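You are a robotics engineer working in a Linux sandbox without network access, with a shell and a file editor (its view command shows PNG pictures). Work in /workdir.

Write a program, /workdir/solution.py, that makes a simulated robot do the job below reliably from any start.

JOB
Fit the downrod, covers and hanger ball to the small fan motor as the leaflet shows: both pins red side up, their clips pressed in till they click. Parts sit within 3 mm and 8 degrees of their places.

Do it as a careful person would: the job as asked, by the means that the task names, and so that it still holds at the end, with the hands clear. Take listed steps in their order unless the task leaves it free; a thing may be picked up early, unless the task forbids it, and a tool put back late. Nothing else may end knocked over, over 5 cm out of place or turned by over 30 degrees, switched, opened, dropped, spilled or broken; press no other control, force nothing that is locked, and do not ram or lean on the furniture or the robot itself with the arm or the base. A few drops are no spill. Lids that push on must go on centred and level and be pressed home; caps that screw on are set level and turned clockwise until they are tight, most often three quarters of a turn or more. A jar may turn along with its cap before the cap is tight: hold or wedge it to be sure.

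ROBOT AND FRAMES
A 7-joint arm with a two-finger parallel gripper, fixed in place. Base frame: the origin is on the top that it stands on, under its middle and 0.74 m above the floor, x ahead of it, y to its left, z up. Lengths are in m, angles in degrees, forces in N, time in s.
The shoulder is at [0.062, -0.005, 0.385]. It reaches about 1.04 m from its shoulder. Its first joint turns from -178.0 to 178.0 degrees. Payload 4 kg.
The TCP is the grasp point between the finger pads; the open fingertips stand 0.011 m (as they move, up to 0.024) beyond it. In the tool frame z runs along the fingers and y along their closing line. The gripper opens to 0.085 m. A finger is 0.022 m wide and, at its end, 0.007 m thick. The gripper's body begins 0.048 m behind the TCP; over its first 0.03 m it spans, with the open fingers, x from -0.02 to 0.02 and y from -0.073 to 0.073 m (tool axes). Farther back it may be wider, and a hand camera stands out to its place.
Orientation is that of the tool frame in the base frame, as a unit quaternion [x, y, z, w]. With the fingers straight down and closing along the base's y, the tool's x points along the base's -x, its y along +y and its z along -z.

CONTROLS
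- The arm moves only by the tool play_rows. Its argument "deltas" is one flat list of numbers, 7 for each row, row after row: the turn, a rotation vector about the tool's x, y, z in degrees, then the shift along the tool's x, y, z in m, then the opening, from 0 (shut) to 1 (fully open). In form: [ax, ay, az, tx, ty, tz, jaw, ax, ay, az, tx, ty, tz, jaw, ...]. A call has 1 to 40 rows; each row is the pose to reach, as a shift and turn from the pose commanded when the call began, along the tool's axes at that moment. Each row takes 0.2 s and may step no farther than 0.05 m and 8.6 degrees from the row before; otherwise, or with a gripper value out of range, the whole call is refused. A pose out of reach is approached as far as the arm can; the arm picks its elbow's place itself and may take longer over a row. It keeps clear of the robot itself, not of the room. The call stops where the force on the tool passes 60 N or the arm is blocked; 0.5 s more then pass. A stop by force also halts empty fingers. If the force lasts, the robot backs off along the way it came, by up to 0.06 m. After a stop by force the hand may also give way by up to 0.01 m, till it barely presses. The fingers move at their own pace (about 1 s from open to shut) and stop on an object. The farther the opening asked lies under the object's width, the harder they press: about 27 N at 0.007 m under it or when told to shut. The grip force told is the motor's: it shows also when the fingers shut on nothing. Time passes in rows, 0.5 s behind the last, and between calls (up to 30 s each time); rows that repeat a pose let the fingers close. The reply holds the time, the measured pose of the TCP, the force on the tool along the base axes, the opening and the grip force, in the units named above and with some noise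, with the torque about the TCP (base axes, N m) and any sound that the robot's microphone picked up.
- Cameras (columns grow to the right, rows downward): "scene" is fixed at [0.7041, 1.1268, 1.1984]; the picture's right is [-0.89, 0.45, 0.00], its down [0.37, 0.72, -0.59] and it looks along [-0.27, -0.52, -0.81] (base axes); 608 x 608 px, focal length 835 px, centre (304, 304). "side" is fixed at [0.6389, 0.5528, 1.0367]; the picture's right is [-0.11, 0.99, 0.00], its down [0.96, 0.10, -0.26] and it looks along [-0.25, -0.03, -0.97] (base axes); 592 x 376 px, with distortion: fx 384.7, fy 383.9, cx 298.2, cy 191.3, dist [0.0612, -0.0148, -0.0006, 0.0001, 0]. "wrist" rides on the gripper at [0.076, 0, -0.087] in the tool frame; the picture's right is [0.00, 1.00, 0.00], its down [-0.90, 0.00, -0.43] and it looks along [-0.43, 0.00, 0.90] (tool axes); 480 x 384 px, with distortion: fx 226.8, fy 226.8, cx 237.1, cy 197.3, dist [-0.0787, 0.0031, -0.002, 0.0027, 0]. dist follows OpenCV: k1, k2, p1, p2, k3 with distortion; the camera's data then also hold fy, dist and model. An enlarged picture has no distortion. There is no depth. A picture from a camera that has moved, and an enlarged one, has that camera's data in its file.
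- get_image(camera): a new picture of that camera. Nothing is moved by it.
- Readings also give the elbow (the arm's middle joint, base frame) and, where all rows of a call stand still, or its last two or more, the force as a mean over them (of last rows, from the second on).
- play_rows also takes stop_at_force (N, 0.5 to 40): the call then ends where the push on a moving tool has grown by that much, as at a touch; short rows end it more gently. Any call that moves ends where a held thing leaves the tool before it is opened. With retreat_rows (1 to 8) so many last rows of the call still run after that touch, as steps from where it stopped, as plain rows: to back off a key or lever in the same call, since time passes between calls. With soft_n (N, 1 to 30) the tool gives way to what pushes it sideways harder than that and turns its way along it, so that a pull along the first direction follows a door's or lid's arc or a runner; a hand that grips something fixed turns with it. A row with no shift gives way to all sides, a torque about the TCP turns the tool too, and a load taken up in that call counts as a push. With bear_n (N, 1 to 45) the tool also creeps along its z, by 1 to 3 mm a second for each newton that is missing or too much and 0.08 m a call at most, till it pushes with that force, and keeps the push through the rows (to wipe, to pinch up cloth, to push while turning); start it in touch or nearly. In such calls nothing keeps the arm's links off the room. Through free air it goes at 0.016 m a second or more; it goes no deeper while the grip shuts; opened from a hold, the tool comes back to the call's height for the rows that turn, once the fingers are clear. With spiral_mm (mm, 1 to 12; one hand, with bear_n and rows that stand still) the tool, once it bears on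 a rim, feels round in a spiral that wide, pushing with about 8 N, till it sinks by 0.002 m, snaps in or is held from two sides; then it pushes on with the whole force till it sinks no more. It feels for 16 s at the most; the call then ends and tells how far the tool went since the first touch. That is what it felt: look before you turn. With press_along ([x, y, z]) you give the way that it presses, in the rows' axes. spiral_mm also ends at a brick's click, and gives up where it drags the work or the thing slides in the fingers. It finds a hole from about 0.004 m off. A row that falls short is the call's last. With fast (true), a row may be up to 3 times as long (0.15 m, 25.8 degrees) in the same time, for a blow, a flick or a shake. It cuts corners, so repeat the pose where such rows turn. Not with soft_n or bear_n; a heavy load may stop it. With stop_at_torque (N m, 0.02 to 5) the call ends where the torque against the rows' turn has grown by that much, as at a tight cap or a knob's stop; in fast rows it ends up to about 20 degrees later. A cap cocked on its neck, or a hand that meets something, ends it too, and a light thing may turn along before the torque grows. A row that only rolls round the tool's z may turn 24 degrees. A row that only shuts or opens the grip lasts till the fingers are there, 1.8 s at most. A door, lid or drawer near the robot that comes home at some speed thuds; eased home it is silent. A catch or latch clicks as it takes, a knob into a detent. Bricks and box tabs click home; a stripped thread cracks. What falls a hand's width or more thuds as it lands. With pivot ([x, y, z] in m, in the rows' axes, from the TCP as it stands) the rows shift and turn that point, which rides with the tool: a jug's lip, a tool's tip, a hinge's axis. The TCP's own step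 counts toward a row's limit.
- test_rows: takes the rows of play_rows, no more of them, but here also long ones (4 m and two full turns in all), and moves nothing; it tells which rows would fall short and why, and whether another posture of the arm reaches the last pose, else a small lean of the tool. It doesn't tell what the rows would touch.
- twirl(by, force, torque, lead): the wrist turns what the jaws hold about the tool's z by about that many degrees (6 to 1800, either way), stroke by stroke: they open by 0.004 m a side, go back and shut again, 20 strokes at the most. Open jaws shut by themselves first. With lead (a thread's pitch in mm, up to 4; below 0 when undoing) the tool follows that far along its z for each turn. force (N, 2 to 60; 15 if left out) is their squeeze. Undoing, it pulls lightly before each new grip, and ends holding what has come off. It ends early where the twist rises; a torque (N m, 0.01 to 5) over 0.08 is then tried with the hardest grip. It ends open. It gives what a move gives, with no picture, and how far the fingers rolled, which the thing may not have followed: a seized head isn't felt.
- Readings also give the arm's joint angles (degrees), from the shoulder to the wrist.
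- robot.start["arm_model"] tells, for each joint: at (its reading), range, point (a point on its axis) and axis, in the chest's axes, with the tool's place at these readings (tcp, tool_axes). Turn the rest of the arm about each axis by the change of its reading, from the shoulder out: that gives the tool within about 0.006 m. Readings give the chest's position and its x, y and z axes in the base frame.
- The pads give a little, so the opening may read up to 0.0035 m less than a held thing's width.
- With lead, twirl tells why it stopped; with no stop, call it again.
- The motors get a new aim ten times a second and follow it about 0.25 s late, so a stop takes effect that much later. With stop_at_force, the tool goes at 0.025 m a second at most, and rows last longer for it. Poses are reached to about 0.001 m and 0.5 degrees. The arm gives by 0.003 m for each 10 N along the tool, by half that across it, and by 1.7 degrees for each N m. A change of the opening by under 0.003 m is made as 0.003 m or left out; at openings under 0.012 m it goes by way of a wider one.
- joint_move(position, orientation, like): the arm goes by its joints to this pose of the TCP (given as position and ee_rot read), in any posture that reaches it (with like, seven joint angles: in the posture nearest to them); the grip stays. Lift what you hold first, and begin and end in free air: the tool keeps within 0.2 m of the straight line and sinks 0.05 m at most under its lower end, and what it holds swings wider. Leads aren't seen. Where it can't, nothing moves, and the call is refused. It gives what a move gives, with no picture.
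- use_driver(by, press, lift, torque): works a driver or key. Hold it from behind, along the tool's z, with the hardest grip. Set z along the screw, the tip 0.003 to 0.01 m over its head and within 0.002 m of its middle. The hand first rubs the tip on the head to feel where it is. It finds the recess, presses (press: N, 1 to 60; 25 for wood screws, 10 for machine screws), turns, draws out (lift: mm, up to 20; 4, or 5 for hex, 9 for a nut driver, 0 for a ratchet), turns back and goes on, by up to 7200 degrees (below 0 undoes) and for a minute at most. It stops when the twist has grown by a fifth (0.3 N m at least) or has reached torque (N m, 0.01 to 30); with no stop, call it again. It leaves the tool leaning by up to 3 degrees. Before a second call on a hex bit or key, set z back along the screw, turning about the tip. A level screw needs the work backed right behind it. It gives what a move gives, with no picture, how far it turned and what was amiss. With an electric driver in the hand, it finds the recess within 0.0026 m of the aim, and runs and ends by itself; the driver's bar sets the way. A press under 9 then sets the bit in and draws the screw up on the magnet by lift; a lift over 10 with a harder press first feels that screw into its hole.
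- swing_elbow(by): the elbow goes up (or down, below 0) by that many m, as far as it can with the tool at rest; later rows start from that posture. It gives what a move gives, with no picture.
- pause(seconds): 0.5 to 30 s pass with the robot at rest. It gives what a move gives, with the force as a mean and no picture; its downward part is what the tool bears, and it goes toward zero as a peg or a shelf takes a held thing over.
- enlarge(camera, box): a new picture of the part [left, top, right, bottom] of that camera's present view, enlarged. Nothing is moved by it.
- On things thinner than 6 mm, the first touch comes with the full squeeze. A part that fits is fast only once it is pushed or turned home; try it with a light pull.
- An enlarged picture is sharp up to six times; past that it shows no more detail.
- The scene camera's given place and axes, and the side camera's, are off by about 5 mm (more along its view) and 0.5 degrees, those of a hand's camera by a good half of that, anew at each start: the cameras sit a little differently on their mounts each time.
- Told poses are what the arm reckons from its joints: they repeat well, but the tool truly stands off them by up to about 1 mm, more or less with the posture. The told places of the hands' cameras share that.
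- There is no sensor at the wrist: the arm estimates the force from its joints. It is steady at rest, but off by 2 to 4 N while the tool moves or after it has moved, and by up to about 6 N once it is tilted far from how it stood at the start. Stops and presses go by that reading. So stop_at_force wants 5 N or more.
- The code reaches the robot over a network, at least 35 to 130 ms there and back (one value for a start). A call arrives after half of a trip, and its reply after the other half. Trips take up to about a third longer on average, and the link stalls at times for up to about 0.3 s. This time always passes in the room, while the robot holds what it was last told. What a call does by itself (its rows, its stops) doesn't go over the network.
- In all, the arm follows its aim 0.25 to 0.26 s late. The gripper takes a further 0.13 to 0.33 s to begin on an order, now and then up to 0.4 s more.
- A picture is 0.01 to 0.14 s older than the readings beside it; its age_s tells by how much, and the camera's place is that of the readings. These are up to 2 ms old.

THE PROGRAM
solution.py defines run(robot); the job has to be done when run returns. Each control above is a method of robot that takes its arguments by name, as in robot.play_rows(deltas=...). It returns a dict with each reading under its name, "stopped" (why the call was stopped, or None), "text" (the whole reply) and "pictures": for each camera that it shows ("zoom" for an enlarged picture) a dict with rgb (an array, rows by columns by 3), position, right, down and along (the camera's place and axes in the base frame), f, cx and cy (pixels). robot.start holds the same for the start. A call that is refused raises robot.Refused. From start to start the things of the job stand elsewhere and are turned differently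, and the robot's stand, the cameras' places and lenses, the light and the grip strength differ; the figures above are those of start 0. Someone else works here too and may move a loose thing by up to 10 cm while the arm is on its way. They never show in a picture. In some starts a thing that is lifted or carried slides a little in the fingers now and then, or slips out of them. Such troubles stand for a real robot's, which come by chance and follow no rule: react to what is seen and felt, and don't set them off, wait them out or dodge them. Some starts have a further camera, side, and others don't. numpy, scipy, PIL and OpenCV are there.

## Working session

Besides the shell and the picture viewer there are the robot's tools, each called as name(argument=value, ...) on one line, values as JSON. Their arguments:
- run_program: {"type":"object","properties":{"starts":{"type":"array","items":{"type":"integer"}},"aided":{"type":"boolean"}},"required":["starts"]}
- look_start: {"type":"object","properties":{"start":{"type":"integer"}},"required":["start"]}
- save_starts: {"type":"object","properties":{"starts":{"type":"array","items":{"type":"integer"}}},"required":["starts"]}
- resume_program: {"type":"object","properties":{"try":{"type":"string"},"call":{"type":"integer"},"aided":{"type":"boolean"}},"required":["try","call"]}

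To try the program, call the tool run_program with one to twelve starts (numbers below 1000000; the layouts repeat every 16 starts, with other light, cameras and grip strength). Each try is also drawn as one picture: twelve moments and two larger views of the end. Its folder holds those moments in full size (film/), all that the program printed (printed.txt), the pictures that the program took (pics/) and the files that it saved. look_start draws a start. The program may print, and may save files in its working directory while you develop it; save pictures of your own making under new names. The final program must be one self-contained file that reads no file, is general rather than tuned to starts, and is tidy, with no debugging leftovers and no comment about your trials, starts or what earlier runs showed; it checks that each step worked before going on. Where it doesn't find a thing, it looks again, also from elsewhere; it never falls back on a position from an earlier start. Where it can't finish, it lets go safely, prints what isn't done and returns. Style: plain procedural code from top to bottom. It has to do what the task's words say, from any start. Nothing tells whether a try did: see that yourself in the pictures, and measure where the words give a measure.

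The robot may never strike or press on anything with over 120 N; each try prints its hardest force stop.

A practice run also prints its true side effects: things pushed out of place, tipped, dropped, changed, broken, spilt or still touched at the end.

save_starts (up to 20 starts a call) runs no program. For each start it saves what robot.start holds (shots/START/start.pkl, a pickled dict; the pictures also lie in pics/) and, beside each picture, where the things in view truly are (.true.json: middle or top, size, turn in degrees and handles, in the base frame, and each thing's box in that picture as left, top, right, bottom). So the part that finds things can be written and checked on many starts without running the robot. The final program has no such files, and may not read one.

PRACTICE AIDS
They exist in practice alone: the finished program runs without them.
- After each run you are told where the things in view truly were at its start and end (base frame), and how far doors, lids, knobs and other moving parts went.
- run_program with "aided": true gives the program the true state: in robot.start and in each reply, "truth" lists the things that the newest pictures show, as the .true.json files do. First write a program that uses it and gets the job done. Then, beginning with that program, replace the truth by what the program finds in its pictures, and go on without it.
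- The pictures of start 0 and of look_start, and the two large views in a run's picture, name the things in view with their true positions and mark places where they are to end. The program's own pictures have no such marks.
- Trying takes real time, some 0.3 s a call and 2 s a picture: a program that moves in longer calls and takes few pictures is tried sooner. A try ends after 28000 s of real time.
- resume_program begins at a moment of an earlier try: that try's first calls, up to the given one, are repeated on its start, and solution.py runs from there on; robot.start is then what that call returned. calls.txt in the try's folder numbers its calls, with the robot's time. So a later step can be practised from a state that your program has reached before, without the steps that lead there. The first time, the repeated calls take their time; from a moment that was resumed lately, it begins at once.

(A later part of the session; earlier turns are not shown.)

```bash
cd /workdir; cat src/d_arm.py
```

```text
# ---------------------------------------------------------------- the arm's postures and clearance

def chain(joints):
    """The tool's pose, and each joint's point and axis, at these joint angles."""
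    arm, T = rig["arm"], np.eye(4)
    points, axes = [], []
    for point, axis, change in zip(arm["points"], arm["axes"], joints - arm["at"]):
        points.append(carry(T, point))
        axes.append(T[:3, :3] @ axis)
        step = turn(axis, change)
        step[:3, 3] = point - step[:3, :3] @ point
        T = T @ step
    return T @ arm["tool"], np.array(points), np.array(axes)


def beyond_range(joints, margin):
    low, high = rig["arm"]["range"].T
    return joints - np.clip(joints, low + margin, high - margin)


def settle(goal, joints, limits=1.0):
    """Joint angles near the given ones that reach the goal, elbow up and off the joints' ends; None if there are none."""
    for _ in range(40):
        T, points, axes = chain(joints)
        miss = np.r_[T[:3, 3] - goal[:3, 3], 5 * turn_vector(T @ inverse(goal))]
        over = beyond_range(joints, np.array([25, 3, 25, 6, 25, 10, 25]))
        J = np.vstack([np.radians(np.cross(axes, T[:3, 3] - points)).T, 5 * axes.T,
                       0.02 * np.eye(7)[2], 0.1 * limits * np.diag(over != 0), 0.03 * np.eye(7)])
        step = np.linalg.lstsq(J, -np.r_[miss, 0.02 * joints[2], 0.1 * limits * over, np.zeros(7)], rcond=None)[0]
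        joints = joints + step * min(1.0, 20 / (np.abs(step).max() + 1e-9))
        if np.abs(step).max() < 0.3:
            break
    return joints if np.linalg.norm(miss) < 4 and not (limits and beyond_range(joints, 2.5).any()) else None


def stretch(T):
    """How far the wrist is from the shoulder with the tool at T."""
    return float(np.linalg.norm(carry(T, rig["arm"]["wrist"]) - rig["arm"]["points"][1]))


def in_reach(T, spare=6.0):
    return 0.37 * rig["arm"]["span"] < stretch(T) < rig["arm"]["span"] - spare


def postures(goal, near):
    """The postures that reach the goal, the easiest first."""
    if not in_reach(goal, 2.0):
        return []
    outward = heading(carry(goal, rig["arm"]["wrist"]) - rig["arm"]["points"][0])
    plain = settle(goal, np.array([outward, 40, 0, 80, 5, 50, wrapped(heading(goal[:3, 0]) - outward)]), limits=0)
    if plain is None:
        return []
    found = []
    for seed in (wrapped(plain), wrapped(plain * [1, 1, 1, 1, 1, -1, 1] + [0, 0, 0, 0, 180, 0, 180])):
        others = [seed - 360 * np.sign(seed[k]) * np.eye(7)[k] for k in (4, 6) if abs(seed[k]) > 150]
        found += [q for q in (settle(goal, s) for s in [seed] + others) if q is not None and arm_clearance(q) > 0]
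    return sorted(found, key=lambda q: 2 * abs(q[2]) + 0.4 * abs(q[4]) + 0.6 * np.abs(q - near).max())


def kit():
    return things["board"]["T"]


def room_clearance(points):
    """How far points of the kit frame are from the leaflet, the wiring boxes beside the board and the wall."""
    x, y, z = points.T
    leaflet = np.max([np.abs(x) - 265, z - 270, 0.87 * (140 - y) + 0.5 * z], axis=0)
    return np.min([leaflet, np.max([405 - x, 40 - y, z - 45], axis=0), 470 - y], axis=0)


def clearance(points, without=()):
    """The least distance from these points to what stands on the table."""
    if "motor" not in things:
        return float(points[:, 2].min() - 240)
    least = min(room_clearance(carry(inverse(kit()), points)).min(), STAND["distance"](points).min())
    if "table" not in without:
        least = min(least, points[:, 2].min())
    for name, thing in things.items():
        if name not in without and not thing["held"] and not thing.get("lost"):
            middle, radius = thing["shape"]["bound"]
            near = points[np.linalg.norm(points - carry(thing["T"], middle), axis=1) < radius + max(least, 0)]
            if len(near):
                least = min(least, thing["shape"]["distance"](carry(inverse(thing["T"]), near)).min())
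    return float(least)


def links(joints, count):
    """Points along the middle of the upper arm, the forearm and the wrist."""
    T, points, _ = chain(joints)
    corners = [points[1], points[3], points[5], carry(T, [0, 0, -180])]
    return np.vstack([np.linspace(a, b, count) for a, b in zip(corners, corners[1:])])


def arm_clearance(joints):
    return clearance(links(joints, 6)) - 50


def hand_points(width):
    """Points all over the hand and what it holds, in the tool frame."""
    load = [carry(t["T"], t["shape"]["skin"]) for t in things.values() if t["held"]]
    return np.vstack([hand_shape(width)["skin"]] + load)


# ---------------------------------------------------------------- moving

def take_reading(reply):
    T = shift(1000 * np.asarray(reply["position"]))
    T[:3, :3] = Rotation.from_quat(reply["ee_rot"]).as_matrix()
    rig.update(tool=T, width=1000 * reply["width"], joints=np.array(reply["joint angles"], float),
               force=np.array(reply["force"], float), still=False)
    rig["heard"] = rig.get("heard", "") + str(reply.get("heard") or "")
    return reply


def set_up(robot):
    start, model = robot.start, robot.start["arm_model"]
    things.clear()
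    rig.clear()
    take_reading(start)
    chest = shift(1000 * np.asarray(start["chest position"]))
    chest[:3, :3] = np.transpose(start["chest axes"])
    tool = shift(1000 * np.asarray(model["tcp"]))
    tool[:3, :3] = Rotation.from_matrix(np.transpose(model["tool_axes"])).as_matrix()
    tool = chest @ tool
    points = carry(chest, 1000 * np.asarray(model["point"]))
    rig["arm"] = dict(points=points, axes=unit(np.asarray(model["axis"]) @ chest[:3, :3].T), tool=tool,
                      at=np.array(model["at"]), range=np.array(model["range"], float), wrist=carry(inverse(tool), points[5]),
                      span=np.linalg.norm(points[3] - points[1]) + np.linalg.norm(points[5] - points[3]))
    rig["arm"]["range"][1, 0] = -6.0   # farther back the upper arm comes near the pole
    rig.update(robot=robot, aim=tool.copy(), opening=FULL_OPENING, drift=np.eye(4), still=True, barred=[],
               cameras=start["pictures"], mount=inverse(tool) @ camera_pose(start["pictures"]["wrist"]),
               lens=dict(wrist=estimate(np.eye(4), [3, 3, 4, 0.3, 0.3, 0.3]),
                         scene=estimate(np.eye(4), [5, 5, 10, 0.5, 0.5, 0.5])))


def held():
    return next((name for name, thing in things.items() if thing["held"]), None)


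def check_grip(reply):
    """Notices when the held part is no longer between the fingers."""
    name = held()
    if name and ("left the tool" in str(reply["stopped"]) or rig["width"] < max(0.5, things[name]["gripped"] - 4)):
        things[name].update(T=rig["tool"] @ things[name]["T"], held=False, lost=True)
        raise Trouble(f"the {name} slipped out of the fingers")


def steps_through(poses, pace):
    """Steps of pace mm that lead from the first pose straight through the others."""
    steps = []
    for last, goal in zip(poses, poses[1:]):
        D = inverse(last) @ goal
        count = int(max(np.linalg.norm(D[:3, 3]) / pace, np.linalg.norm(turn_vector(D)) / min(7.0, 2 * pace))) + 1
        steps += [last @ shift(D[:3, 3] * k / count) @ turn(turn_vector(D), k / count) for k in range(1, count + 1)]
    return steps


def rows_of(poses):
    offsets = [inverse(rig["aim"]) @ T for T in poses]
    return [float(v) for D in offsets for v in (*turn_vector(D), *D[:3, 3] / 1000, rig["opening"] / FULL_OPENING)]


def glide(*goals, pace=25.0, dwell=0, **how):
    """Moves in straight lines through the goals. Returns why the move stopped early, or None."""
    steps = steps_through([rig["aim"], *goals], pace) + [goals[-1]] * dwell
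    for first in range(0, len(steps), 40):
        poses = steps[first:first + 40]
        reply = take_reading(rig["robot"].play_rows(deltas=rows_of(poses), **how))
        distance, angle = apart(rig["tool"], poses[-1])
        stopped = reply["stopped"] or ("it fell short" if distance > 20 or angle > 6 else None)
        rig["aim"] = (rig["tool"] if stopped or "bear_n" in how else poses[-1]).copy()
        check_grip(reply)
        if stopped:
            return stopped
    return None


def set_jaws(opening):
    """Orders an opening for the empty hand and waits for the fingers."""
    before, rig["opening"] = rig["width"], opening
    if abs(before - opening) > 1:
        glide(rig["aim"])
    for _ in range(3):
        if opening > before + 2 and abs(rig["width"] - opening) > 1.5:
            glide(rig["aim"], dwell=2)


def raised(T, height):
    """T lifted by so much, and drawn in or pushed out as far as the arm's reach asks."""
    T = shift(0, 0, height) @ T
    outward = unit((carry(T, rig["arm"]["wrist"]) - rig["arm"]["points"][1]) * [1, 1, 0])
    for _ in range(20 if height else 0):
        if not in_reach(T):
            T = shift(outward * (5 if stretch(T) < 0.6 * rig["arm"]["span"] else -5)) @ T
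    return T


def joint_path(first, last, step):
    return np.linspace(first, last, int(np.abs(last - first).max() / step) + 4)


def swing_is_clear(first, last, points, wide=False):
    """Whether turning all joints evenly from one posture to the other keeps clear and near the straight line.

    A wide berth is kept all the way; a narrow one may shrink towards the ends."""
    path = joint_path(first, last, 3)
    poses = [chain(q)[0] for q in path]
    track = np.array([T[:3, 3] for T in poses])
    line = np.linspace(track[0], track[-1], 20)
    if np.linalg.norm(track[:, None] - line, axis=2).min(axis=1).max() > 170:
        return False
    if track[:, 2].min() < min(track[0, 2], track[-1, 2]) - 40:
        return False
    if np.ptp(track[:, :2], axis=0).max() > 80 and min(carry(T, points)[:, 2].min() for T in poses) < OVER_LOOSE_PARTS:
        return False
    arm_room, length = min(0.0, arm_clearance(first) - 1), sum(sum(apart(A, B)) for A, B in zip(poses, poses[1:]))
    for T, q in zip(poses, path):
        from_ends = min(sum(apart(T, end)) for end in (poses[0], poses[-1]))
        berth = min(48, 8 + length / 4) if wide else min(18, 8 + from_ends / 5)
        if clearance(carry(T, points)) < berth or arm_clearance(q) < arm_room:
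            return False
    return True


def climb(T, joints, level, points):
    """Poses from T up to this level, the hand getting more upright if it has to, and the last posture; None if barred."""
    height = level - T[2, 3]
    if height <= 0:
        return [T], joints
    room, erect = min(3.0, clearance(carry(T, points)) - 0.5), turn_vector(aligning(T[:3, 2], -Z))
    for share in (0, 0.4, 0.8):
        poses = [T, raised(T, min(40.0, 0.4 * height)), raised(turned_about(T, T[:3, 3], turn(erect, share)), height)]
        end = settle_near(poses[-1], joints)
        if end is not None and not beyond_range(end, 2).any() and all(
                clearance(carry(step, points)) > room for step in steps_through(poses, 15)):
            return poses, end
    return None


def routes(goal):
    """Ways to the goal: the poses to rise through, the postures to swing through and the poses to come down through."""
    points, ends, climbs = hand_points(rig["width"]), postures(goal, rig["joints"]), {}
    choices = product(range(len(ends)), (1, 2, 3), (True, False))
    for rank, hops, wide in sorted(choices, key=lambda choice: np.dot(choice, [1.5, 1, -1.2])):
        for level in (0, *range(130, 431, 30)):
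            for T, joints in (rig["aim"], rig["joints"]), (goal, ends[rank]):
                if (level, *joints) not in climbs:
                    climbs[level, *joints] = climb(T, joints, level, points)
            up, down = climbs[level, *rig["joints"]], climbs[level, *ends[rank]]
            stops = np.linspace(up[1], down[1], hops + 1) if up and down else []
            if len(stops) and all(swing_is_clear(p, q, points, wide) for p, q in zip(stops, stops[1:])):
                yield up[0][1:], [(chain(q)[0], q) for q in stops[1:-1]] + [(down[0][-1], down[1])], down[0][-2::-1]
                break


def settle_near(goal, joints):
    """The posture in which a short straight move from these joint angles ends."""
    for _ in range(14):
        T, points, axes = chain(joints)
        miss, over = np.r_[T[:3, 3] - goal[:3, 3], 5 * turn_vector(T @ inverse(goal))], beyond_range(joints, 4)
        J = np.vstack([np.radians(np.cross(axes, T[:3, 3] - points)).T, 5 * axes.T, np.diag(over != 0), 0.3 * np.eye(7)])
        step = np.linalg.lstsq(J, -np.r_[miss, over, np.zeros(7)], rcond=None)[0]
        joints = joints + step * min(1.0, 12 / (np.abs(step).max() + 1e-9))
    return joints if np.linalg.norm(miss) < 5 else None


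def swing(T, joints):
    """Turns the joints to this pose and posture; if that is refused, goes by rows or in halves. Returns whether the arm could."""
    robot = rig["robot"]
    try:
        reply = take_reading(robot.joint_move(position=(T[:3, 3] / 1000).tolist(), like=joints.tolist(),
                                              orientation=Rotation.from_matrix(T[:3, :3]).as_quat().tolist()))
        rig["aim"] = T.copy() if apart(rig["tool"], T)[0] < 5 else rig["tool"].copy()
        check_grip(reply)
        stopped = reply["stopped"]
    except robot.Refused:
        poses = [chain(q)[0] for q in joint_path(rig["joints"], joints, 12)[1:-1]] + [T]
        if "fall short" in robot.test_rows(deltas=rows_of(poses))["text"]:
            half, before = (joints - rig["joints"]) / 2, rig["joints"]
            if np.abs(half).max() < 30 or not swing(chain(before + half)[0], before + half):
                return False
            return np.abs(before + half - rig["joints"]).max() < 25 and swing(T, joints)
        stopped = glide(*poses)
    rig["drift"] = np.eye(4)
    if stopped:
        raise Trouble("the arm was stopped on its way")
    return True


def stand_tall():
    """Lifts the hand high and turns it upright. Returns whether that changed anything."""
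    points = hand_points(rig["width"])
    up = climb(rig["aim"], rig["joints"], 350, points)
    if up is None:
        return False
    top = up[0][-1]
    upright = raised(turned_about(top, top[:3, 3], aligning(top[:3, 2], -Z)), 20)
    if sum(apart(upright, rig["aim"])) < 30 or any(clearance(carry(T, points)) < 15 for T in steps_through([top, upright], 15)):
        return False
    glide(*up[0][1:], upright)
    return True


def travel(goal):
    """Goes to the goal over everything that stands on the table; where there is no way, from higher up."""
    for _ in range(8):
        start = rig["aim"]
        for up, hops, down in routes(goal):
            if up:
                glide(*up)
            if swing_is_clear(rig["joints"], hops[0][1], hand_points(rig["width"])) and all(swing(*hop) for hop in hops):
                if down:
                    glide(*down)
                if apart(goal, rig["tool"])[0] < 6:
                    return
            if rig["aim"] is not start:
                break
        else:
            if not stand_tall():
                break
    rig["barred"].append(goal)
    raise Trouble("the arm found no clear way")


# ---------------------------------------------------------------- taking pictures

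def come_to_rest():
    if not rig["still"]:
        check_grip(take_reading(rig["robot"].pause(seconds=0.6)))
        rig["still"] = True


def snapshot(camera):
    come_to_rest()
    return make_view(rig["robot"].get_image(camera=camera)["pictures"][camera], camera)


def enlargement(camera, box):
    come_to_rest()
    return rig["robot"].enlarge(camera=camera, box=[int(v) for v in np.round(box)])["pictures"]["zoom"]


def close_up(camera, point, size):
    """An enlarged view that takes in about size mm around a point."""
    come_to_rest()
    whole = rig["cameras"][camera]
    told = rig["tool"] @ rig["mount"] if camera == "wrist" else camera_pose(whole)
    local = carry(inverse(told @ rig["lens"][camera]["T"]), point)
    flat = np.clip(local[:2] / max(local[2], 1.0), -1.3, 1.3)
    bend = whole["dist"][0] if whole.get("dist") is not None else 0.0
    frame = np.array(whole["rgb"].shape[1::-1], float)
    half = frame / 2 * np.clip(size * whole["f"] / max(local[2], 1.0) / frame[1], 1 / 6, 0.9)
    middle = np.clip(whole["f"] * flat * (1 + bend * flat @ flat) + [whole["cx"], whole["cy"]], half, frame - half)
    view = make_view(enlargement(camera, np.r_[middle - half, middle + half]), camera)
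    if camera == "wrist":
        rig["tool"] = view["tool"].copy()
    return view


def mosaic():
    """One sharp view of all that the wrist camera sees beyond the fingers, put together from four enlargements."""
    frame = np.tile(rig["cameras"]["wrist"]["rgb"].shape[1::-1], 2)
    pictures = [enlargement("wrist", frame * [u, v, u + 0.37, v + 0.37]) for u in (0.15, 0.48) for v in (0, 0.33)]
    f = pictures[0]["f"]
    starts = np.array([(-p["cx"] * f / p["f"], -p["cy"] * f / p["f"]) for p in pictures])
    ends = starts + [frame[:2] * f / p["f"] for p in pictures]
    corner = np.sort(starts, axis=0)[1]
    size = tuple((np.sort(ends, axis=0)[-2] - corner).astype(int).tolist())
    total, weights = 0.0, 0.0
    for picture, start in zip(pictures, starts):
        k, rgb = f / picture["f"], np.ascontiguousarray(picture["rgb"])
        into = np.c_[k * np.eye(2), start - corner + (k - 1) / 2]
        ramps = [np.minimum(np.arange(n), np.arange(n)[::-1]).clip(0, 25) ** 2 + 1.0 for n in rgb.shape[:2]]
        weight = cv2.warpAffine(np.outer(*ramps).astype(np.float32), into, size)[..., None] + 1e-6
        total = total + weight * cv2.warpAffine(rgb, into, size, borderMode=cv2.BORDER_REPLICATE)
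        weights = weights + weight
    return make_view(dict(pictures[0], rgb=total / weights + 0.5, cx=-corner[0], cy=-corner[1]), "wrist")


def looking_at(point, azimuth, lean, distance):
    """The tool's pose that puts the point in the middle of the wrist picture."""
    return shift(point) @ hand_turn(azimuth, lean) @ shift(-carry(rig["mount"], [0, 0, distance]))


def can_stand(T, room, width=None, without=()):
    points = carry(T, hand_points(rig["width"] if width is None else width))
    return in_reach(T) and clearance(points, without) > room and bool(postures(T, rig["joints"]))


def look_from(point, azimuth, lean, distance):
    """Brings the wrist camera to look at the point, as nearly from the given side as the arm and the room allow."""
    options = [(abs(a) / 3 + abs(b) + c / 3, a, b, c) for a in range(-180, 180, 15)
               for b in range(-50, 41, 10) for c in (0, 30, 70, 120, 180) if abs(lean + b) <= 56]
    poses = (looking_at(point, azimuth + a, lean + b, distance + c) for _, a, b, c in sorted(options))
    for T in islice((T for T in poses if can_stand(T, 22)), 0, 60, 20):
        with suppress(Trouble):
            return travel(T)
    raise Trouble("the camera can't be brought there")
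```

```bash
cd /workdir; cat src/g_find.py; cat src/a_head.py | sed -n 1,106p
```

```text
# ---------------------------------------------------------------- measuring parts

SEEN = 0.55   # the agreement from which a part counts as seen


def tool_now():
    return rig["tool"] @ rig["drift"]


def pose_of(name):
    return tool_now() @ things[name]["T"] if things[name]["held"] else things[name]["T"]


def middle_of(name):
    return carry(pose_of(name), things[name]["shape"]["bound"][0])


def bystanders(but=None):
    """What may stand between a camera and a part."""
    return [thing for name, thing in things.items() if name != but and not thing.get("lost")]


def share_in_sight(view, name):
    return len(outline(view, things[name], bystanders())[0]) / len(things[name]["shape"]["lines"])


def both_cameras(point, size):
    wrist, scene = close_up("wrist", point, size), close_up("scene", point, size)
    scene["drift"] = wrist["drift"]
    return [wrist, scene]


def frame_size(shape):
    return 2.3 * shape["bound"][1] + 20


def doubt_resting(body, spread):
    """Doubts a pose along and about the base's axes through the middle of the part."""
    return doubt(body, spread, inverse(body["T"]) @ shift(carry(body["T"], body["shape"]["bound"][0])))


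def agreement(found):
    """The share of an outline that lies on edges, over several views, each counted by how much of it it shows.

    A view that agrees counts for more than one that doesn't, since something unknown may stand in that one's way."""
    weights = np.minimum(found[:, 1], 0.3) * (0.3 + found[:, 0])
    return float(found[:, 0] @ weights / max(weights.sum(), 0.15))


def best_fit(views, bodies, free, others, searches, enough=0.75):
    """Fits the free bodies, the drift and the scene camera, with ever wider searches while a body sits badly.

    Changes nothing; returns the first body's agreement, and each unknown with its fitted pose."""
    unknowns = [*free, views[0]["drift"], views[1]["lens"]]
    start, best = [u["T"] for u in unknowns], None
    for search in searches:
        found = fit([(view, body) for body in bodies for view in views], unknowns, search, others)
        quality = [agreement(rows) for rows in found.reshape(len(bodies), len(views), 2)]
        if best is None or sum(quality) > sum(best[0]) + 0.03:
            best = quality, [(u, u["T"]) for u in unknowns]
        for u, T in zip(unknowns, start):
            u["T"] = T
        if min(best[0]) > enough:
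            break
    return best[0][0], best[1]


def observe(views, free, fixed=()):
    """Refits the free things to the views, and the arm's drift by the fixed ones.

    Returns the agreement of the first of the free things; if that one is not seen, nothing is changed."""
    bodies = [things[name] for name in (*free, *fixed)]
    quality, fitted = best_fit(views, bodies, bodies[:len(free)], bystanders(), (0, 4, 12))
    if quality > SEEN:
        for unknown, T in fitted:
            unknown["T"] = T
        rig["drift"] = views[0]["drift"]["T"]
    return quality


def match(view, part, body, points, tangents, reach):
    """Slides an outline and the part's colours over the picture by up to reach mm. Returns the best score and its shift."""
    steps = int(reach * pixels_per_mm(view, body))
    scores = shift_scores(view, body, *pixels_and_normals(view, body, points, tangents), steps)
    colours = patches(part, placed(body, view), eye_pose(view)[:3, 3])
    for colour, probes in colours:
        weight = 0.35 if colour == "other" else 0.6
        scores *= 1 - weight + weight * slide([colour_maps(view)[colour]] * len(probes), project(view, probes), steps)
    _, score, _, jump = cv2.minMaxLoc(scores)
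    telling = part != "pin" or any(colour == "red" for colour, _ in colours)
    return score * (1.0 if telling else 0.75), np.subtract(jump, steps)


def tint(views, part, body, others):
    """How well the colours at a part's place match its own, in the views that show them."""
    matches = {}
    for view in views:
        for colour, probes in patches(part, placed(body, view), eye_pose(view)[:3, 3]):
            probes = probes[in_sight(view, probes, others)]
            if len(probes):
                matches.setdefault(colour, []).append(sample(colour_maps(view)[colour], project(view, probes)[None]).mean())
    return float(np.mean([np.mean(values) for values in matches.values()] or [1.0]))


def redness(views, pin):
    """How red the place of a pin's red face is, in the view that shows it best, if only as a sliver."""
    probes = np.array([circle(2, z, 4)[:, :3] + 5.5 * X for z in (6.8, 7.2, 7.6)])
    facing = [view for view in views if unit(carry(inverse(placed(pin, view)), eye_pose(view)[:3, 3]))[2] > 0.03]
    return max((sample(colour_maps(view)["red"], project(view, carry(placed(pin, view), probes))).mean(axis=1).max()
                for view in facing), default=0.0)


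def likeliest(views, name, guesses, resting=False):
    """Fits the most promising of these guesses at a part. Returns the best one's agreement, its likeness and itself.

    The likeness goes by the colours and, for a part that rests on the floor, by whether it touches that."""
    part, others, rated = kind(name), bystanders(name), []

    def promise(body):
        outlines = [(view, *outline(view, body, others)) for view in views]
        return sum(match(view, part, body, points[::2], tangents[::2], 4)[0] for view, points, tangents in outlines if len(points) > 24)

    for body in sorted(guesses, key=promise, reverse=True)[:5]:
        quality, fitted = best_fit(views, [body], [body], others, (0, 5), enough=0.9)
        body["T"] = fitted[0][1]
        flipped = dict(body, T=body["T"] @ turn(X, 180))
        if part == "pin" and redness(views, flipped) > max(0.3, redness(views, body)):
            body = flipped
        afloat = np.clip(abs(floor_distance(part, body["T"])) - 2, 0, 4) if resting else 0
        rated.append((quality, (0.4 + 0.6 * tint(views, part, body, others)) * (1 - 0.06 * afloat), body))
    return max(rated, key=lambda rating: rating[0] * rating[1])


# ---------------------------------------------------------------- finding the parts

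def attitudes(part, fallen):
    """For each way that a part may rest, its poses turned about the vertical."""
    found = []
    for rest in rests(part)[:None if fallen else 1]:
        upright, large = abs(rest[2, 2]) > 0.999, SHAPES[part]["bound"][1] > 50
        step = 360 if upright and part not in ("ball", "clip") else 5 if large else 12
        rolls = (0, 90, 180, 270) if part == "pin" and rest[2, 2] > 0.9 else (0,)
        found.append([turn(Z, yaw) @ rest @ turn(X, roll) for yaw in range(0, 180 if upright and part != "clip" else 360, step) for roll in rolls])
    return found


def scan(view, part, spots, poses, reach):
    """Slides the part in each pose over the picture, up to reach mm from each spot. Returns pairs of score and pose."""
    shape, eye, found = SHAPES[part], eye_pose(view)[:3, 3], []
    for spot, pose in product(spots, poses):
        body = dict(T=shift(spot) @ pose, shape=shape, held=False)
        points, tangents = edges_from(shape, carry(inverse(body["T"]), eye))
        chosen = np.linspace(0, len(points) - 1, 130).astype(int)
        chosen = chosen[~hidden(carry(body["T"], points[chosen]), eye, shape, body["T"])]
        score, jump = match(view, part, body, points[chosen], tangents[chosen], reach)
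        middle = carry(body["T"], shape["bound"][0])
        found.append((score, shift(on_plane(view, project(view, middle) + jump, middle[2]) - middle) @ body["T"]))
    return found


def best_first(found, least):
    return [T for score, T in sorted(found, key=lambda pair: -pair[0]) if score > least]


def sweep(view, part, fallen):
    """Scans all of the board and the table round it that the view shows. Returns poses, the likeliest first."""
    found = []
    for poses in attitudes(part, fallen):
        pitch = np.clip(2600 / carry(poses[0], SHAPES[part]["skin"])[:, 2].max(), 25, 130)
        spots = carry(kit(), [(x + pitch / 2, y + pitch / 2, BOARD_TOP) for x in np.arange(-450, 450, pitch)
                              for y in np.arange(-225, 165, pitch)])
        found += scan(view, part, spots[in_picture(view, project(view, spots), -pitch / 3)], poses, 0.6 * pitch)
    return best_first(found, 0.25)


def variants(part, T, eye):
    """Guesses at a part that is seen at about T: turned about its axis and, at the board's edge, tilted."""
    shape = SHAPES[part]
    middle = carry(T, shape["bound"][0])
    edge = np.abs(carry(inverse(kit()), middle)[:2] - SHAPES["board"]["bound"][0][:2]) - [360, 160]
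    astride = bool(abs(edge.max()) < shape["bound"][1])
    if part == "pin":
        tilts = [turn(np.cross(Z, T[:3, 0]), tilt) for tilt in (0, -6, -12, 9, 17, 24)]
        spins = [turn(X, roll) for roll in (0, 90, 180, 270)]
    else:
        tilts = [turn(kit()[:3, 1 - np.argmax(edge)], tilt) for tilt in (0, 12, -12)]
        spins = [turn(Z, spin) for spin in (range(0, 180, 15) if part in ("rod", "ball") else (0,))]
    guesses = []
    for (tilt, on_table), spin in product([(tilts[0], True)] * astride + [(tilt, False) for tilt in tilts[:9 if astride else 1]], spins):
        pose = turned_about(T @ spin, middle, tilt)
        for _ in range(4):
            gap = carry(pose, shape["skin"])[:, 2].min() if on_table else floor_distance(part, pose)
            pose = shift((middle - eye) * gap / (eye[2] - middle[2])) @ pose
        guesses.append(doubt_resting(dict(T=pose, shape=shape, held=False), [3, 3, 2, *[5 if astride else 2] * 2, 8]))
    return guesses


def recognise(name, T, fallen=None):
    """Looks closely for a part at T or, if told whether it may have fallen, in any pose there. Returns whether it is found."""
    part, shape = kind(name), SHAPES[kind(name)]
    middle = carry(T, shape["bound"][0])
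    views = both_cameras(middle, frame_size(shape) + 15)
    guesses = [doubt_resting(dict(T=T, shape=shape, held=False), [3, 3, 2, 2, 2, 8])]
    if fallen is not None:
        poses = [pose for poses in attitudes(part, fallen) for pose in poses]
        rough = best_first(scan(views[0], part, [[*middle[:2], BOARD_TOP]], poses, 20), 0.15)[:4]
        guesses = [guess for pose in rough for guess in variants(part, pose, eye_pose(views[0])[:3, 3])]
    if guesses:
        quality, likeness, body = likeliest(views, name, guesses, resting=fallen is not None)
        if max(quality * likeness, quality - 0.3) > (0.78 if part == "clip" else 0.58) and is_vacant(name, body["T"]):
            things[name] = dict(body, quality=quality)
            return True
    return False


def look_for(name, view, poses, fallen):
    """Looks at the part's holder and then at the first few different places of these poses. Returns whether it is found."""
    if any(recognise(name, T) for T in holder_poses(name)):
        return True
    tried = []
    for T in poses():
        middle = carry(T, SHAPES[kind(name)]["bound"][0])
        new = len(tried) < 4 and all(np.linalg.norm(middle - other) > 20 for other in tried)
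        if new and is_vacant(name, T) and len(in_sight(view, middle[None], bystanders(name))):
            tried.append(middle)
            if recognise(name, T, fallen):
                return True
    return False


def search(names, near=()):
    """Looks down on the table from one place after another, first over the given points, till the parts are found."""
    missing, fallen = list(names), len(near) > 0
    lookouts = [carry(inverse(kit()), point)[:2] for point in near]
    for x, y in lookouts + [(230, -50), (-230, -50), (0, -130), (330, -150), (-330, -150), (150, 60), (-150, 60)]:
        with suppress(Trouble):
            over(x, y)
            view = mosaic()
            swept = cache(lambda part: sweep(view, part, fallen))
            missing = [name for name in missing if not look_for(name, view, lambda: swept(kind(name)), fallen)]
        if not missing:
            return
    raise Impasse("not found: " + ", ".join(missing))


"""Fits the downrod, pins, clips, covers and hanger ball to the fan motor.

Lengths are in mm, angles in degrees, poses are 4 x 4 matrices in the base frame.
The kit frame has its origin on the table under the motor's axis, x along the
coupling's cross hole towards the downrod's holder and y towards the leaflet.
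Parts are measured by fitting their outlines to the edges in enlarged pictures.
"""
from contextlib import suppress
from functools import cache
from itertools import islice, product

import cv2
import numpy as np
from scipy.linalg import block_diag
from scipy.spatial.transform import Rotation

X, Y, Z = np.eye(3)
FULL_OPENING = 85.0
BOARD_TOP = 9.0
ROD_HOLDER = (175, 65)
CLIP_BLOCKS = ((-145, -112), (-205, -112))
ROD_LENGTH = 152.0
LOWER_HOLE = 107.0     # height of the coupling's cross hole
BALL_HOLE = 32.0       # height of the ball's cross hole over its foot
SLEEVE = 16.0          # outer radius of the coupling and of the ball's neck
PIN_LENGTH = 43.2      # from the head to the tip
PIN_HOLE = 36.55       # from the head to the hole for the clip
WIRE = 1.4
CLIP_PIVOT = np.array([0, 0, 9.8])     # the point of a clip's straight leg that ends on the pin's axis
CLIP_LOOP = np.array([0, 3.2, 34.0])   # the middle of its loop
OVER_LOOSE_PARTS = 105.0

rig = {}      # the robot, its last reading, the pose last commanded, the cameras' corrections
things = {}   # what has been found, by name


class Trouble(Exception):
    """A step did not work."""


class Impasse(Trouble):
    """Trying the step again would not help."""


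# ---------------------------------------------------------------- poses

def unit(v):
    return v / np.maximum(np.linalg.norm(v, axis=-1, keepdims=True), 1e-9)


def shift(x, y=None, z=None):
    T = np.eye(4)
    T[:3, 3] = x if y is None else (x, y, z)
    return T


def turn(axis, degrees=1.0):
    T = np.eye(4)
    T[:3, :3] = cv2.Rodrigues(np.radians(degrees) * np.asarray(axis, float))[0]
    return T


def inverse(T):
    return np.linalg.inv(T)


def carry(T, points):
    return np.asarray(points, float) @ T[:3, :3].T + T[:3, 3]


def turn_vector(T):
    return Rotation.from_matrix(T[:3, :3]).as_rotvec(degrees=True)


def turned_about(T, point, rotation):
    return shift(point) @ rotation @ shift(-np.asarray(point)) @ T


def angle_between(a, b):
    return float(np.degrees(np.arccos(np.clip(unit(a) @ unit(b), -1, 1))))


def aligning(a, b):
    """The least turn that brings direction a onto b."""
    return turn(unit(np.cross(a, b)), angle_between(a, b))


def heading(v):
    return float(np.degrees(np.arctan2(v[1], v[0])))


def wrapped(degrees, period=360.0):
    return (degrees + period / 2) % period - period / 2


def apart(A, B):
    """Distance and angle between two poses."""
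    D = inverse(A) @ B
    return float(np.linalg.norm(D[:3, 3])), float(np.linalg.norm(turn_vector(D)))


def hand_turn(azimuth, lean=0.0):
    """Fingers down with the camera towards the azimuth; the hand leans that way too, or away if lean < 0."""
    return turn(Z, azimuth) @ turn(Y, lean) @ turn(X, 180)
```

```bash
cd /workdir; cat t/tr3.py; cat sl.sh; cat t/stress.py; cat stress.json; python3 -m t.tr3 029_start215 ">> press_from_above upper" 1 30
```

```text
# truth of pin and clip at each wrist view, with moves, around the nth match of a pattern
import pickle,sys,re,numpy as np
run,pat,nth,count=sys.argv[1],sys.argv[2],int(sys.argv[3]),int(sys.argv[4])
L=open(f'runs/{run}/log.txt').read().split('\n')
i=[k for k,l in enumerate(L) if pat in l][nth-1]; last=''; out=0
for l in L[i:]:
    s=None
    if l.startswith('>>') or l.startswith('TROUBLE'): s=l.strip()[:60]
    if ' play_' in l:
        v=re.findall(r'\[([^\]]*)\]',l); p,e,F=[np.array(x.split(),float) for x in v[:3]]
        s='  mv %s %s F %s w %s %s'%(p.tolist(),e.tolist(),F.tolist(),re.search(r' w ([\d.]+)',l)[1],'STOP' if 'STOP' in l else 'snap' if 'snap' in l else '')
    m=re.search(r'(\w+ clip) change.*now (.*)',l)
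    if m: s='        est %s %s'%(m[1],re.sub(' +',' ',m[2]))
    m=re.match(r'\s+view (\d+) wrist',l)
    if m:
        d=pickle.load(open(f'runs/{run}/view{int(m[1]):03d}.pkl','rb')); tr=d['truth'] or []
        mo=[t for t in tr if 'motor' in t['name']]; o=[]
        if mo:
            a=np.radians(mo[0]['yaw']); R=np.array([[np.cos(a),np.sin(a),0],[-np.sin(a),np.cos(a),0],[0,0,1]])
            for t in tr:
                c=R@(np.array(t['centre'])-np.r_[mo[0]['centre'][:2],0])*1000
                if np.hypot(*c[:2])<70 and any(k in t['name'] for k in ('pin','clip')) and (c[2]>170)==('upper' in pat): o.append('%s %s t%s y%.0f'%(t['name'].split()[-1],np.round(c,1).tolist(),t.get('tilt'),(t['yaw']-mo[0]['yaw']+180)%360-180))
            s='     v'+m[1]+' '+' | '.join(o)
    if s: print(s); out+=1
    if out>=count: break
#!/bin/bash
# sl.sh RUN FROMPATTERN NLINES [nth]: compact log excerpt
n=$(grep -n -- "$2" runs/$1/log.txt | sed -n "${4:-1}p" | cut -d: -f1)
tail -n +$n runs/$1/log.txt | grep -v "enlarge\|pause\|get_image\|view.*scene\|rod change" | sed 's/  */ /g; s/\. / /g; s/\.\]/]/g; s/OBSERVE//; s/drift.*//; s/.stop_at_force.: //; s/change.*now//; s/row.*//; s/play_//; s/view \([0-9]*\) wrist/v\1/; s/\[ /[/g; s/ \]/]/g' | cut -c1-150 | head -$3 | awk '{ if ($1 ~ /^v[0-9]/ || $1=="ok" || $1=="BAD") printf "%s", $0; else print }'
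import os, json
_start = int(os.getcwd().split('start')[-1]); _todo = json.load(open('/workdir/stress.json')).get(str(_start), {})
log('STRESS', _todo)
def true_clips():
    seen = set()
    for cam in ('wrist', 'scene'):
        for t in rig['robot'].get_image(camera=cam).get('truth', []):
            c = carry(inverse(kit()), 1000 * np.array(t['centre']))
            if any(k in t['name'] for k in ('clip', 'pin')) and np.hypot(*c[:2]) < 60 and tuple(c) not in seen:
                seen.add(tuple(c)); log('TRUE', t['name'], c, 'yaw %.1f' % wrapped(t['yaw'] - heading(kit()[:3, 0])), 'tilt', t.get('tilt'))
_press_down = press_down
def press_down(name, line, down, length):
    if held() and _todo.pop('weak ' + name, None): log('INJECT weak'); length = misfit(name)[0] - 2.5
    return _press_down(name, line, down, length)
for _n_ in _todo.get('skip', []): SEATS.pop(_n_)
_let_go = let_go
def let_go(name):
    hurt = False
    if 'clicked' in things[name] and 'yaw ' + name in _todo:
        log('INJECT yaw'); hurt = True
        glide(turned_about(rig['aim'], pose_of(name)[:3, 3], turn(Z, _todo.pop('yaw ' + name))), pace=1, stop_at_force=6)
    if is_entered(name) and 'roll ' + name in _todo:
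        log('INJECT roll'); hurt = True
        push(name, 4, 10); roll_by(name, _todo.pop('roll ' + name)); push(name, 0.5, 6)
    _let_go(name)
    if hurt: things[name]['T'] = seat_of(name)
    if kind(name) in ('pin', 'clip') and is_entered(name): true_clips()
_travel = travel
def travel(goal):
    name = held()
    if name and 'drop ' + name in _todo:
        up = _todo.pop('drop ' + name); log('INJECT drop')
        glide(raised(rig['aim'], up))
        rig['robot'].play_rows(deltas=[0, 0, 0, 0, 0, 0, min(1, (rig['width'] + 14) / 85)])
        glide(rig['aim'], dwell=4)
    return _travel(goal)
_wrap('press_from_above', lambda *a: true_clips())
_run = run
def run(robot):
    try: _run(Traced(robot))
    except Exception:
        log(traceback.format_exc()); print(traceback.format_exc()[-400:])
    log('END real', int(time.time() - _t0))
{"212": {"weak lower clip": 1, "weak upper clip": 1, "skip": ["cover", "ring", "canopy"]}, "213": {"weak lower clip": 1, "weak upper clip": 1, "skip": ["cover", "ring", "canopy"]}, "214": {"weak lower clip": 1, "weak upper clip": 1, "skip": ["cover", "ring", "canopy"]}, "215": {"weak lower clip": 1, "weak upper clip": 1, "skip": ["cover", "ring", "canopy"]}, "216": {"weak lower clip": 1, "weak upper clip": 1, "skip": ["cover", "ring", "canopy"]}, "217": {"weak lower clip": 1, "weak upper clip": 1, "skip": ["cover", "ring", "canopy"]}, "218": {"weak lower clip": 1, "weak upper clip": 1, "skip": ["cover", "ring", "canopy"]}, "219": {"weak lower clip": 1, "weak upper clip": 1, "skip": ["cover", "ring", "canopy"]}, "220": {"weak lower clip": 1, "weak upper clip": 1, "skip": ["cover", "ring", "canopy"]}, "221": {"weak lower clip": 1, "weak upper clip": 1, "skip": ["cover", "ring", "canopy"]}, "222": {"weak lower clip": 1, "weak upper clip":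 1, "skip": ["cover", "ring", "canopy"]}, "223": {"weak lower clip": 1, "weak upper clip": 1, "skip": ["cover", "ring", "canopy"]}}>> press_from_above upper clip
  mv [-61.2, -0.4, 312.7] [-179.2, 25.2, 180.0] F [-0.3, -0.1, 1.4] w 13.1 
  mv [-61.2, -0.4, 312.6] [-179.2, 25.2, 180.0] F [-0.3, -0.1, 1.4] w 4.5 
  mv [-60.8, 0.1, 340.2] [-179.2, 25.2, 180.0] F [-0.1, -0.6, -0.9] w 4.5 
  mv [-20.7, 10.0, 317.9] [0.4, -0.1, 169.0] F [1.2, 0.2, 1.8] w 4.5 
     v257 pin [0.0, 0.0, 227.0] t0 y0 | clip [-20.0, 4.0, 238.0] t4 y2
  mv [-19.4, 11.0, 296.8] [0.8, 0.2, 168.7] F [1.9, -0.2, 0.9] w 4.5 
     v259 pin [0.0, 0.0, 227.0] t0 y0 | clip [-20.0, 4.0, 238.0] t4 y2
  mv [-20.6, 11.0, 285.7] [0.8, 0.2, 168.7] F [1.6, 0.7, 1.0] w 4.5 
>> press_down upper clip 4.5
  mv [-20.3, 10.9, 284.9] [0.8, 0.2, 168.7] F [1.2, 0.3, 1.2] w 4.5 
  mv [-20.5, 12.0, 283.4] [0.8, 0.2, 168.7] F [0.8, 0.6, 0.6] w 4.5 
  mv [-20.6, 12.1, 282.1] [0.8, 0.2, 168.7] F [0.6, 0.7, 0.6] w 4.5 
  mv [-20.2, 10.6, 281.0] [0.8, 0.2, 168.7] F [0.7, 1.0, 0.5] w 4.5 
  mv [-20.5, 10.7, 279.7] [0.8, 0.2, 168.7] F [0.7, 0.5, 0.8] w 4.5 
  mv [-21.7, 10.3, 279.2] [0.8, 0.2, 168.7] F [0.7, 0.5, 1.6] w 3.5 
  mv [-19.5, 10.5, 278.6] [0.8, 0.2, 168.7] F [-0.6, 0.6, 2.6] w 4.5 
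  mv [-20.6, 10.6, 278.1] [0.8, 0.1, 168.6] F [-0.1, 0.5, 4.1] w 4.5 
  mv [-21.0, 12.8, 290.1] [0.8, 0.2, 168.7] F [0.4, -0.1, -1.9] w 4.5 
  mv [-20.7, 13.0, 330.2] [0.8, -0.0, 168.7] F [1.9, 0.9, -2.7] w 4.5 
TROUBLE the upper clip did not click
>> recover upper clip
  mv [-21.0, 13.0, 380.0] [0.8, 0.2, 168.7] F [0.5, 1.2, -1.0] w 4.5 
>> inspect_clip upper clip
  mv [-61.1, -0.1, 312.1] [-179.4, 24.9, 179.9] F [0.4, 1.2, 1.0] w 4.5 
     v261 pin [1.0, 0.0, 227.0] t2 y1 | clip [-21.0, 4.0, 238.0] t7 y26
     v263 pin [1.0, 0.0, 227.0] t2 y1 | clip [-21.0, 4.0, 238.0] t7 y26
        est upper clip [-19.3 -2.2 219. ] [25.7 0.1 -7. ] misfit [ 1.6 1.3 26.1]
>> square_up upper clip
  mv [-61.0, -0.1, 312.4] [-179.4, 25.0, 179.9] F [0.4, 1.2, 1.0] w 15.7 
```

```bash
cd /workdir; python3 -m t.tr3 029_start215 ">> press_from_above lower" 1 22; python3 -m t.tr3 029_start213 ">> press_from_above lower" 1 22;  python3 -m t.tr3 029_start213 ">> press_from_above upper" 1 22; python3 -m t.tr3 029_start214 ">> press_from_above upper" 5 22; grep -n "def fingertip(" -A6 src/*.py
```

```text
>> press_from_above lower clip
  mv [-62.7, 0.4, 340.2] [-179.8, 25.2, -179.9] F [0.4, 0.8, -1.0] w 5.6 
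  mv [-29.5, 11.0, 196.4] [1.2, -3.7, 167.0] F [0.2, 0.3, 1.7] w 5.6 
     v132 pin [0.0, 0.0, 107.0] t2 y0 | clip [-21.0, 4.0, 118.0] t6 y2
  mv [-28.1, 11.4, 176.0] [1.2, -4.1, 166.8] F [0.5, 0.0, 0.9] w 5.6 
     v134 pin [0.0, 0.0, 107.0] t2 y0 | clip [-21.0, 4.0, 118.0] t6 y2
  mv [-29.0, 11.1, 165.2] [1.1, -4.4, 167.2] F [0.7, 0.9, 1.3] w 5.6 
>> press_down lower clip 4.5
  mv [-29.0, 12.5, 164.4] [1.1, -4.4, 167.2] F [0.6, 0.7, 0.8] w 5.6 
  mv [-30.3, 12.3, 162.8] [1.1, -4.4, 167.2] F [0.1, 1.1, 0.4] w 5.6 
  mv [-29.2, 11.5, 162.2] [1.1, -4.4, 167.2] F [-0.3, 1.3, 0.6] w 5.6 
  mv [-28.9, 11.1, 160.6] [1.1, -4.4, 167.2] F [-0.3, 1.2, 0.9] w 5.6 
  mv [-29.5, 11.9, 159.1] [1.1, -4.4, 167.2] F [-0.1, 0.1, 1.0] w 5.6 
  mv [-28.6, 11.6, 158.6] [1.1, -4.4, 167.2] F [-0.2, 0.9, 2.3] w 5.1 
  mv [-29.1, 10.8, 158.2] [1.2, -4.5, 167.2] F [-0.3, 1.8, 5.3] w 5.6 
  mv [-29.9, 11.1, 158.0] [1.3, -4.6, 167.1] F [0.3, 2.0, 6.5] w 5.6 
  mv [-28.2, 11.1, 158.0] [1.3, -4.6, 167.1] F [-0.1, 1.9, 7.2] w 5.6 
  mv [-29.7, 10.9, 156.8] [1.3, -4.6, 167.1] F [-0.8, 2.4, 9.4] w 5.6 snap
  mv [-30.0, 13.2, 168.5] [1.2, -4.4, 167.2] F [-0.3, 0.2, -0.4] w 5.6 
  mv [-48.2, 28.4, 201.2] [1.2, -4.4, 167.2] F [0.9, -0.9, -0.3] w 5.6 
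>> inspect_clip lower clip
  mv [-48.0, 28.7, 310.0] [1.3, -4.6, 167.1] F [-0.4, -0.2, -0.6] w 5.6 
>> press_from_above lower clip
  mv [-61.5, -0.4, 339.9] [-178.5, 25.1, 180.0] F [1.3, -0.3, -2.5] w 5.4 
  mv [-30.5, 11.7, 196.2] [1.7, -4.0, 166.5] F [3.3, 0.6, -1.5] w 5.4 
     v126 pin [0.0, 0.0, 107.0] t0 y0 | clip [-20.5, 3.5, 118.0] t5 y1
  mv [-28.4, 11.3, 175.7] [2.2, -4.0, 166.6] F [2.0, 0.8, -1.3] w 5.4 
     v128 pin [0.0, 0.0, 107.0] t0 y0 | clip [-20.5, 3.5, 118.0] t5 y1
  mv [-28.5, 11.7, 164.5] [3.2, -4.0, 166.7] F [2.1, 0.1, -0.9] w 5.4 
>> press_down lower clip 4.5
  mv [-30.0, 11.5, 163.5] [3.2, -4.0, 166.7] F [2.5, -0.1, -1.0] w 5.4 
  mv [-30.1, 11.5, 162.4] [3.2, -4.0, 166.7] F [2.5, -0.1, -0.8] w 5.4 
  mv [-30.2, 9.9, 161.1] [3.2, -4.0, 166.7] F [2.7, -0.3, -0.8] w 5.4 
  mv [-29.5, 11.1, 159.8] [3.2, -4.0, 166.7] F [2.0, -0.4, -1.0] w 5.4 
  mv [-29.9, 10.2, 159.2] [3.2, -4.0, 166.7] F [1.8, 0.5, 0.4] w 5.4 
  mv [-29.8, 11.2, 158.6] [3.2, -4.0, 166.7] F [1.6, 0.9, 2.2] w 5.4 
  mv [-29.5, 10.0, 158.8] [3.3, -4.1, 166.7] F [1.5, 1.3, 3.8] w 5.4 
  mv [-30.0, 9.6, 157.8] [3.3, -4.1, 166.7] F [1.3, 2.1, 5.3] w 5.4 snap
  mv [-29.8, 12.2, 169.8] [3.2, -4.0, 166.6] F [1.1, -0.8, -2.5] w 5.4 
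  mv [-47.9, 28.9, 201.3] [3.2, -4.0, 166.6] F [2.1, -0.6, -2.8] w 5.4 
>> inspect_clip lower clip
  mv [-47.5, 29.1, 311.0] [3.2, -4.2, 166.7] F [1.7, -0.1, -3.3] w 5.4 
  mv [-61.3, -1.6, 191.2] [-178.0, 25.2, 180.0] F [0.2, -0.2, -1.3] w 5.4 
     v130 pin [0.0, 0.0, 107.0] t1 y0 | clip [-20.5, 3.5, 117.0] t1 y1
>> press_from_above upper clip
  mv [-61.4, -1.8, 311.8] [-178.2, 24.8, -179.9] F [1.6, -0.3, -0.4] w 13.6 
  mv [-61.4, -1.8, 311.8] [-178.2, 24.8, -179.9] F [1.6, -0.2, -0.5] w 4.8 
  mv [-61.2, -1.8, 340.1] [-178.2, 24.8, -179.9] F [0.4, 0.4, -2.1] w 4.8 
  mv [-21.4, 9.4, 317.5] [1.5, -0.1, 170.1] F [0.9, -0.6, -1.2] w 4.8 
     v268 pin [0.0, 0.0, 227.0] t1 y1 | clip [-20.5, 2.1, 238.0] t3 y3
  mv [-20.0, 8.4, 296.9] [1.9, -0.1, 170.1] F [1.2, -0.8, -1.2] w 4.8 
     v270 pin [0.0, 0.0, 227.0] t1 y1 | clip [-20.5, 2.1, 238.0] t3 y3
  mv [-20.1, 9.5, 286.1] [1.9, -0.1, 170.1] F [2.6, -1.4, -1.2] w 4.8 
>> press_down upper clip 4.5
  mv [-21.9, 9.2, 284.7] [1.9, -0.1, 170.1] F [2.3, -1.2, -1.4] w 4.8 
  mv [-21.5, 9.2, 283.3] [1.9, -0.1, 170.1] F [2.4, -1.1, -1.2] w 4.8 
  mv [-21.1, 9.4, 281.9] [1.9, -0.1, 170.1] F [2.1, -1.5, -0.6] w 4.8 
  mv [-21.3, 9.5, 280.7] [1.9, -0.1, 170.1] F [2.1, -1.5, -0.9] w 4.8 
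  mv [-20.8, 8.0, 280.3] [1.9, -0.1, 170.1] F [1.8, -1.5, 0.2] w 3.1 
  mv [-21.5, 8.5, 279.6] [1.9, -0.0, 170.0] F [1.8, -1.5, 1.3] w 2.7 
  mv [-21.4, 8.5, 278.9] [2.0, -0.2, 170.0] F [1.7, -1.0, 2.8] w 4.8 
  mv [-20.9, 7.9, 278.7] [2.0, -0.3, 170.0] F [1.4, -0.3, 5.3] w 4.8 
  mv [-21.4, 9.7, 290.3] [2.1, -0.1, 170.1] F [1.6, -1.3, -2.9] w 4.8 
  mv [-21.1, 9.5, 330.3] [2.1, -0.3, 170.0] F [1.1, 0.6, -3.2] w 4.8 
TROUBLE the upper clip did not click
>> recover upper clip
>> press_from_above upper clip
  mv [-61.5, 1.0, 340.3] [178.2, 25.0, -179.7] F [2.0, -0.0, -1.4] w 4.4 
  mv [-20.4, 13.8, 313.7] [-1.5, 0.1, 166.1] F [0.6, 1.7, 1.0] w 4.4 
     v326 pin [0.0, 0.0, 227.0] t4 y4 | clip [-19.8, 2.8, 236.0] t6 y4
  mv [-19.9, 13.1, 292.8] [-1.6, 0.1, 166.1] F [2.1, 1.2, 0.8] w 4.4 
     v328 pin [0.0, 0.0, 227.0] t4 y4 | clip [-19.8, 2.8, 236.0] t6 y4
  mv [-19.4, 13.6, 280.8] [-2.1, -0.1, 165.9] F [0.5, 0.5, 2.5] w 4.4 
>> press_down upper clip 4.5
  mv [-20.3, 13.1, 280.0] [-2.1, -0.1, 165.9] F [1.6, 0.5, 1.5] w 4.4 
  mv [-20.4, 13.3, 278.8] [-2.1, -0.1, 165.9] F [0.6, 1.5, 0.6] w 4.4 
  mv [-19.7, 12.1, 277.5] [-2.1, -0.1, 165.9] F [1.3, -0.1, 1.2] w 4.4 
  mv [-20.6, 13.2, 276.9] [-2.0, -0.1, 165.9] F [1.0, 0.7, 1.6] w 4.4 
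  mv [-19.9, 12.2, 276.5] [-2.1, -0.1, 165.9] F [0.3, 1.0, 3.9] w 4.4 
  mv [-19.6, 12.8, 275.6] [-2.0, -0.1, 165.9] F [0.8, 1.5, 4.3] w 4.4 snap
  mv [-19.7, 15.5, 287.5] [-2.0, -0.1, 165.9] F [-0.0, -0.1, -0.9] w 4.4 
  mv [-19.7, 16.1, 328.0] [-2.0, -0.1, 165.9] F [1.0, -0.3, 0.5] w 4.4 
>> inspect_clip upper clip
  mv [-19.3, 15.5, 340.4] [-2.0, -0.1, 165.9] F [0.8, 0.4, 0.5] w 4.4 
  mv [-61.7, 0.4, 310.5] [178.3, 24.9, 179.9] F [0.9, 2.0, 0.3] w 4.4 
     v330 pin [0.0, 0.0, 227.0] t22 y3 | clip [-19.8, 5.7, 235.0] t22 y4
     v332 pin [0.0, 0.0, 227.0] t22 y3 | clip [-19.8, 5.7, 235.0] t22 y4
        est upper clip [-19.4 -3.8 216.9] [ 4.7 1. -22.9] misfit [ 0.8 3.7 23.9]
src/b_shapes.py:101:def fingertip(width):
src/b_shapes.py-102-    """How far the fingertips stand beyond the TCP at this opening."""
src/b_shapes.py-103-    return float(np.sqrt(57.15 ** 2 - (width / 2 - 5.7) ** 2) - 32.4)
src/b_shapes.py-104-
src/b_shapes.py-105-
src/b_shapes.py-106-def hand_shape(width):
src/b_shapes.py-107-    width = round(2 * width) / 2
```

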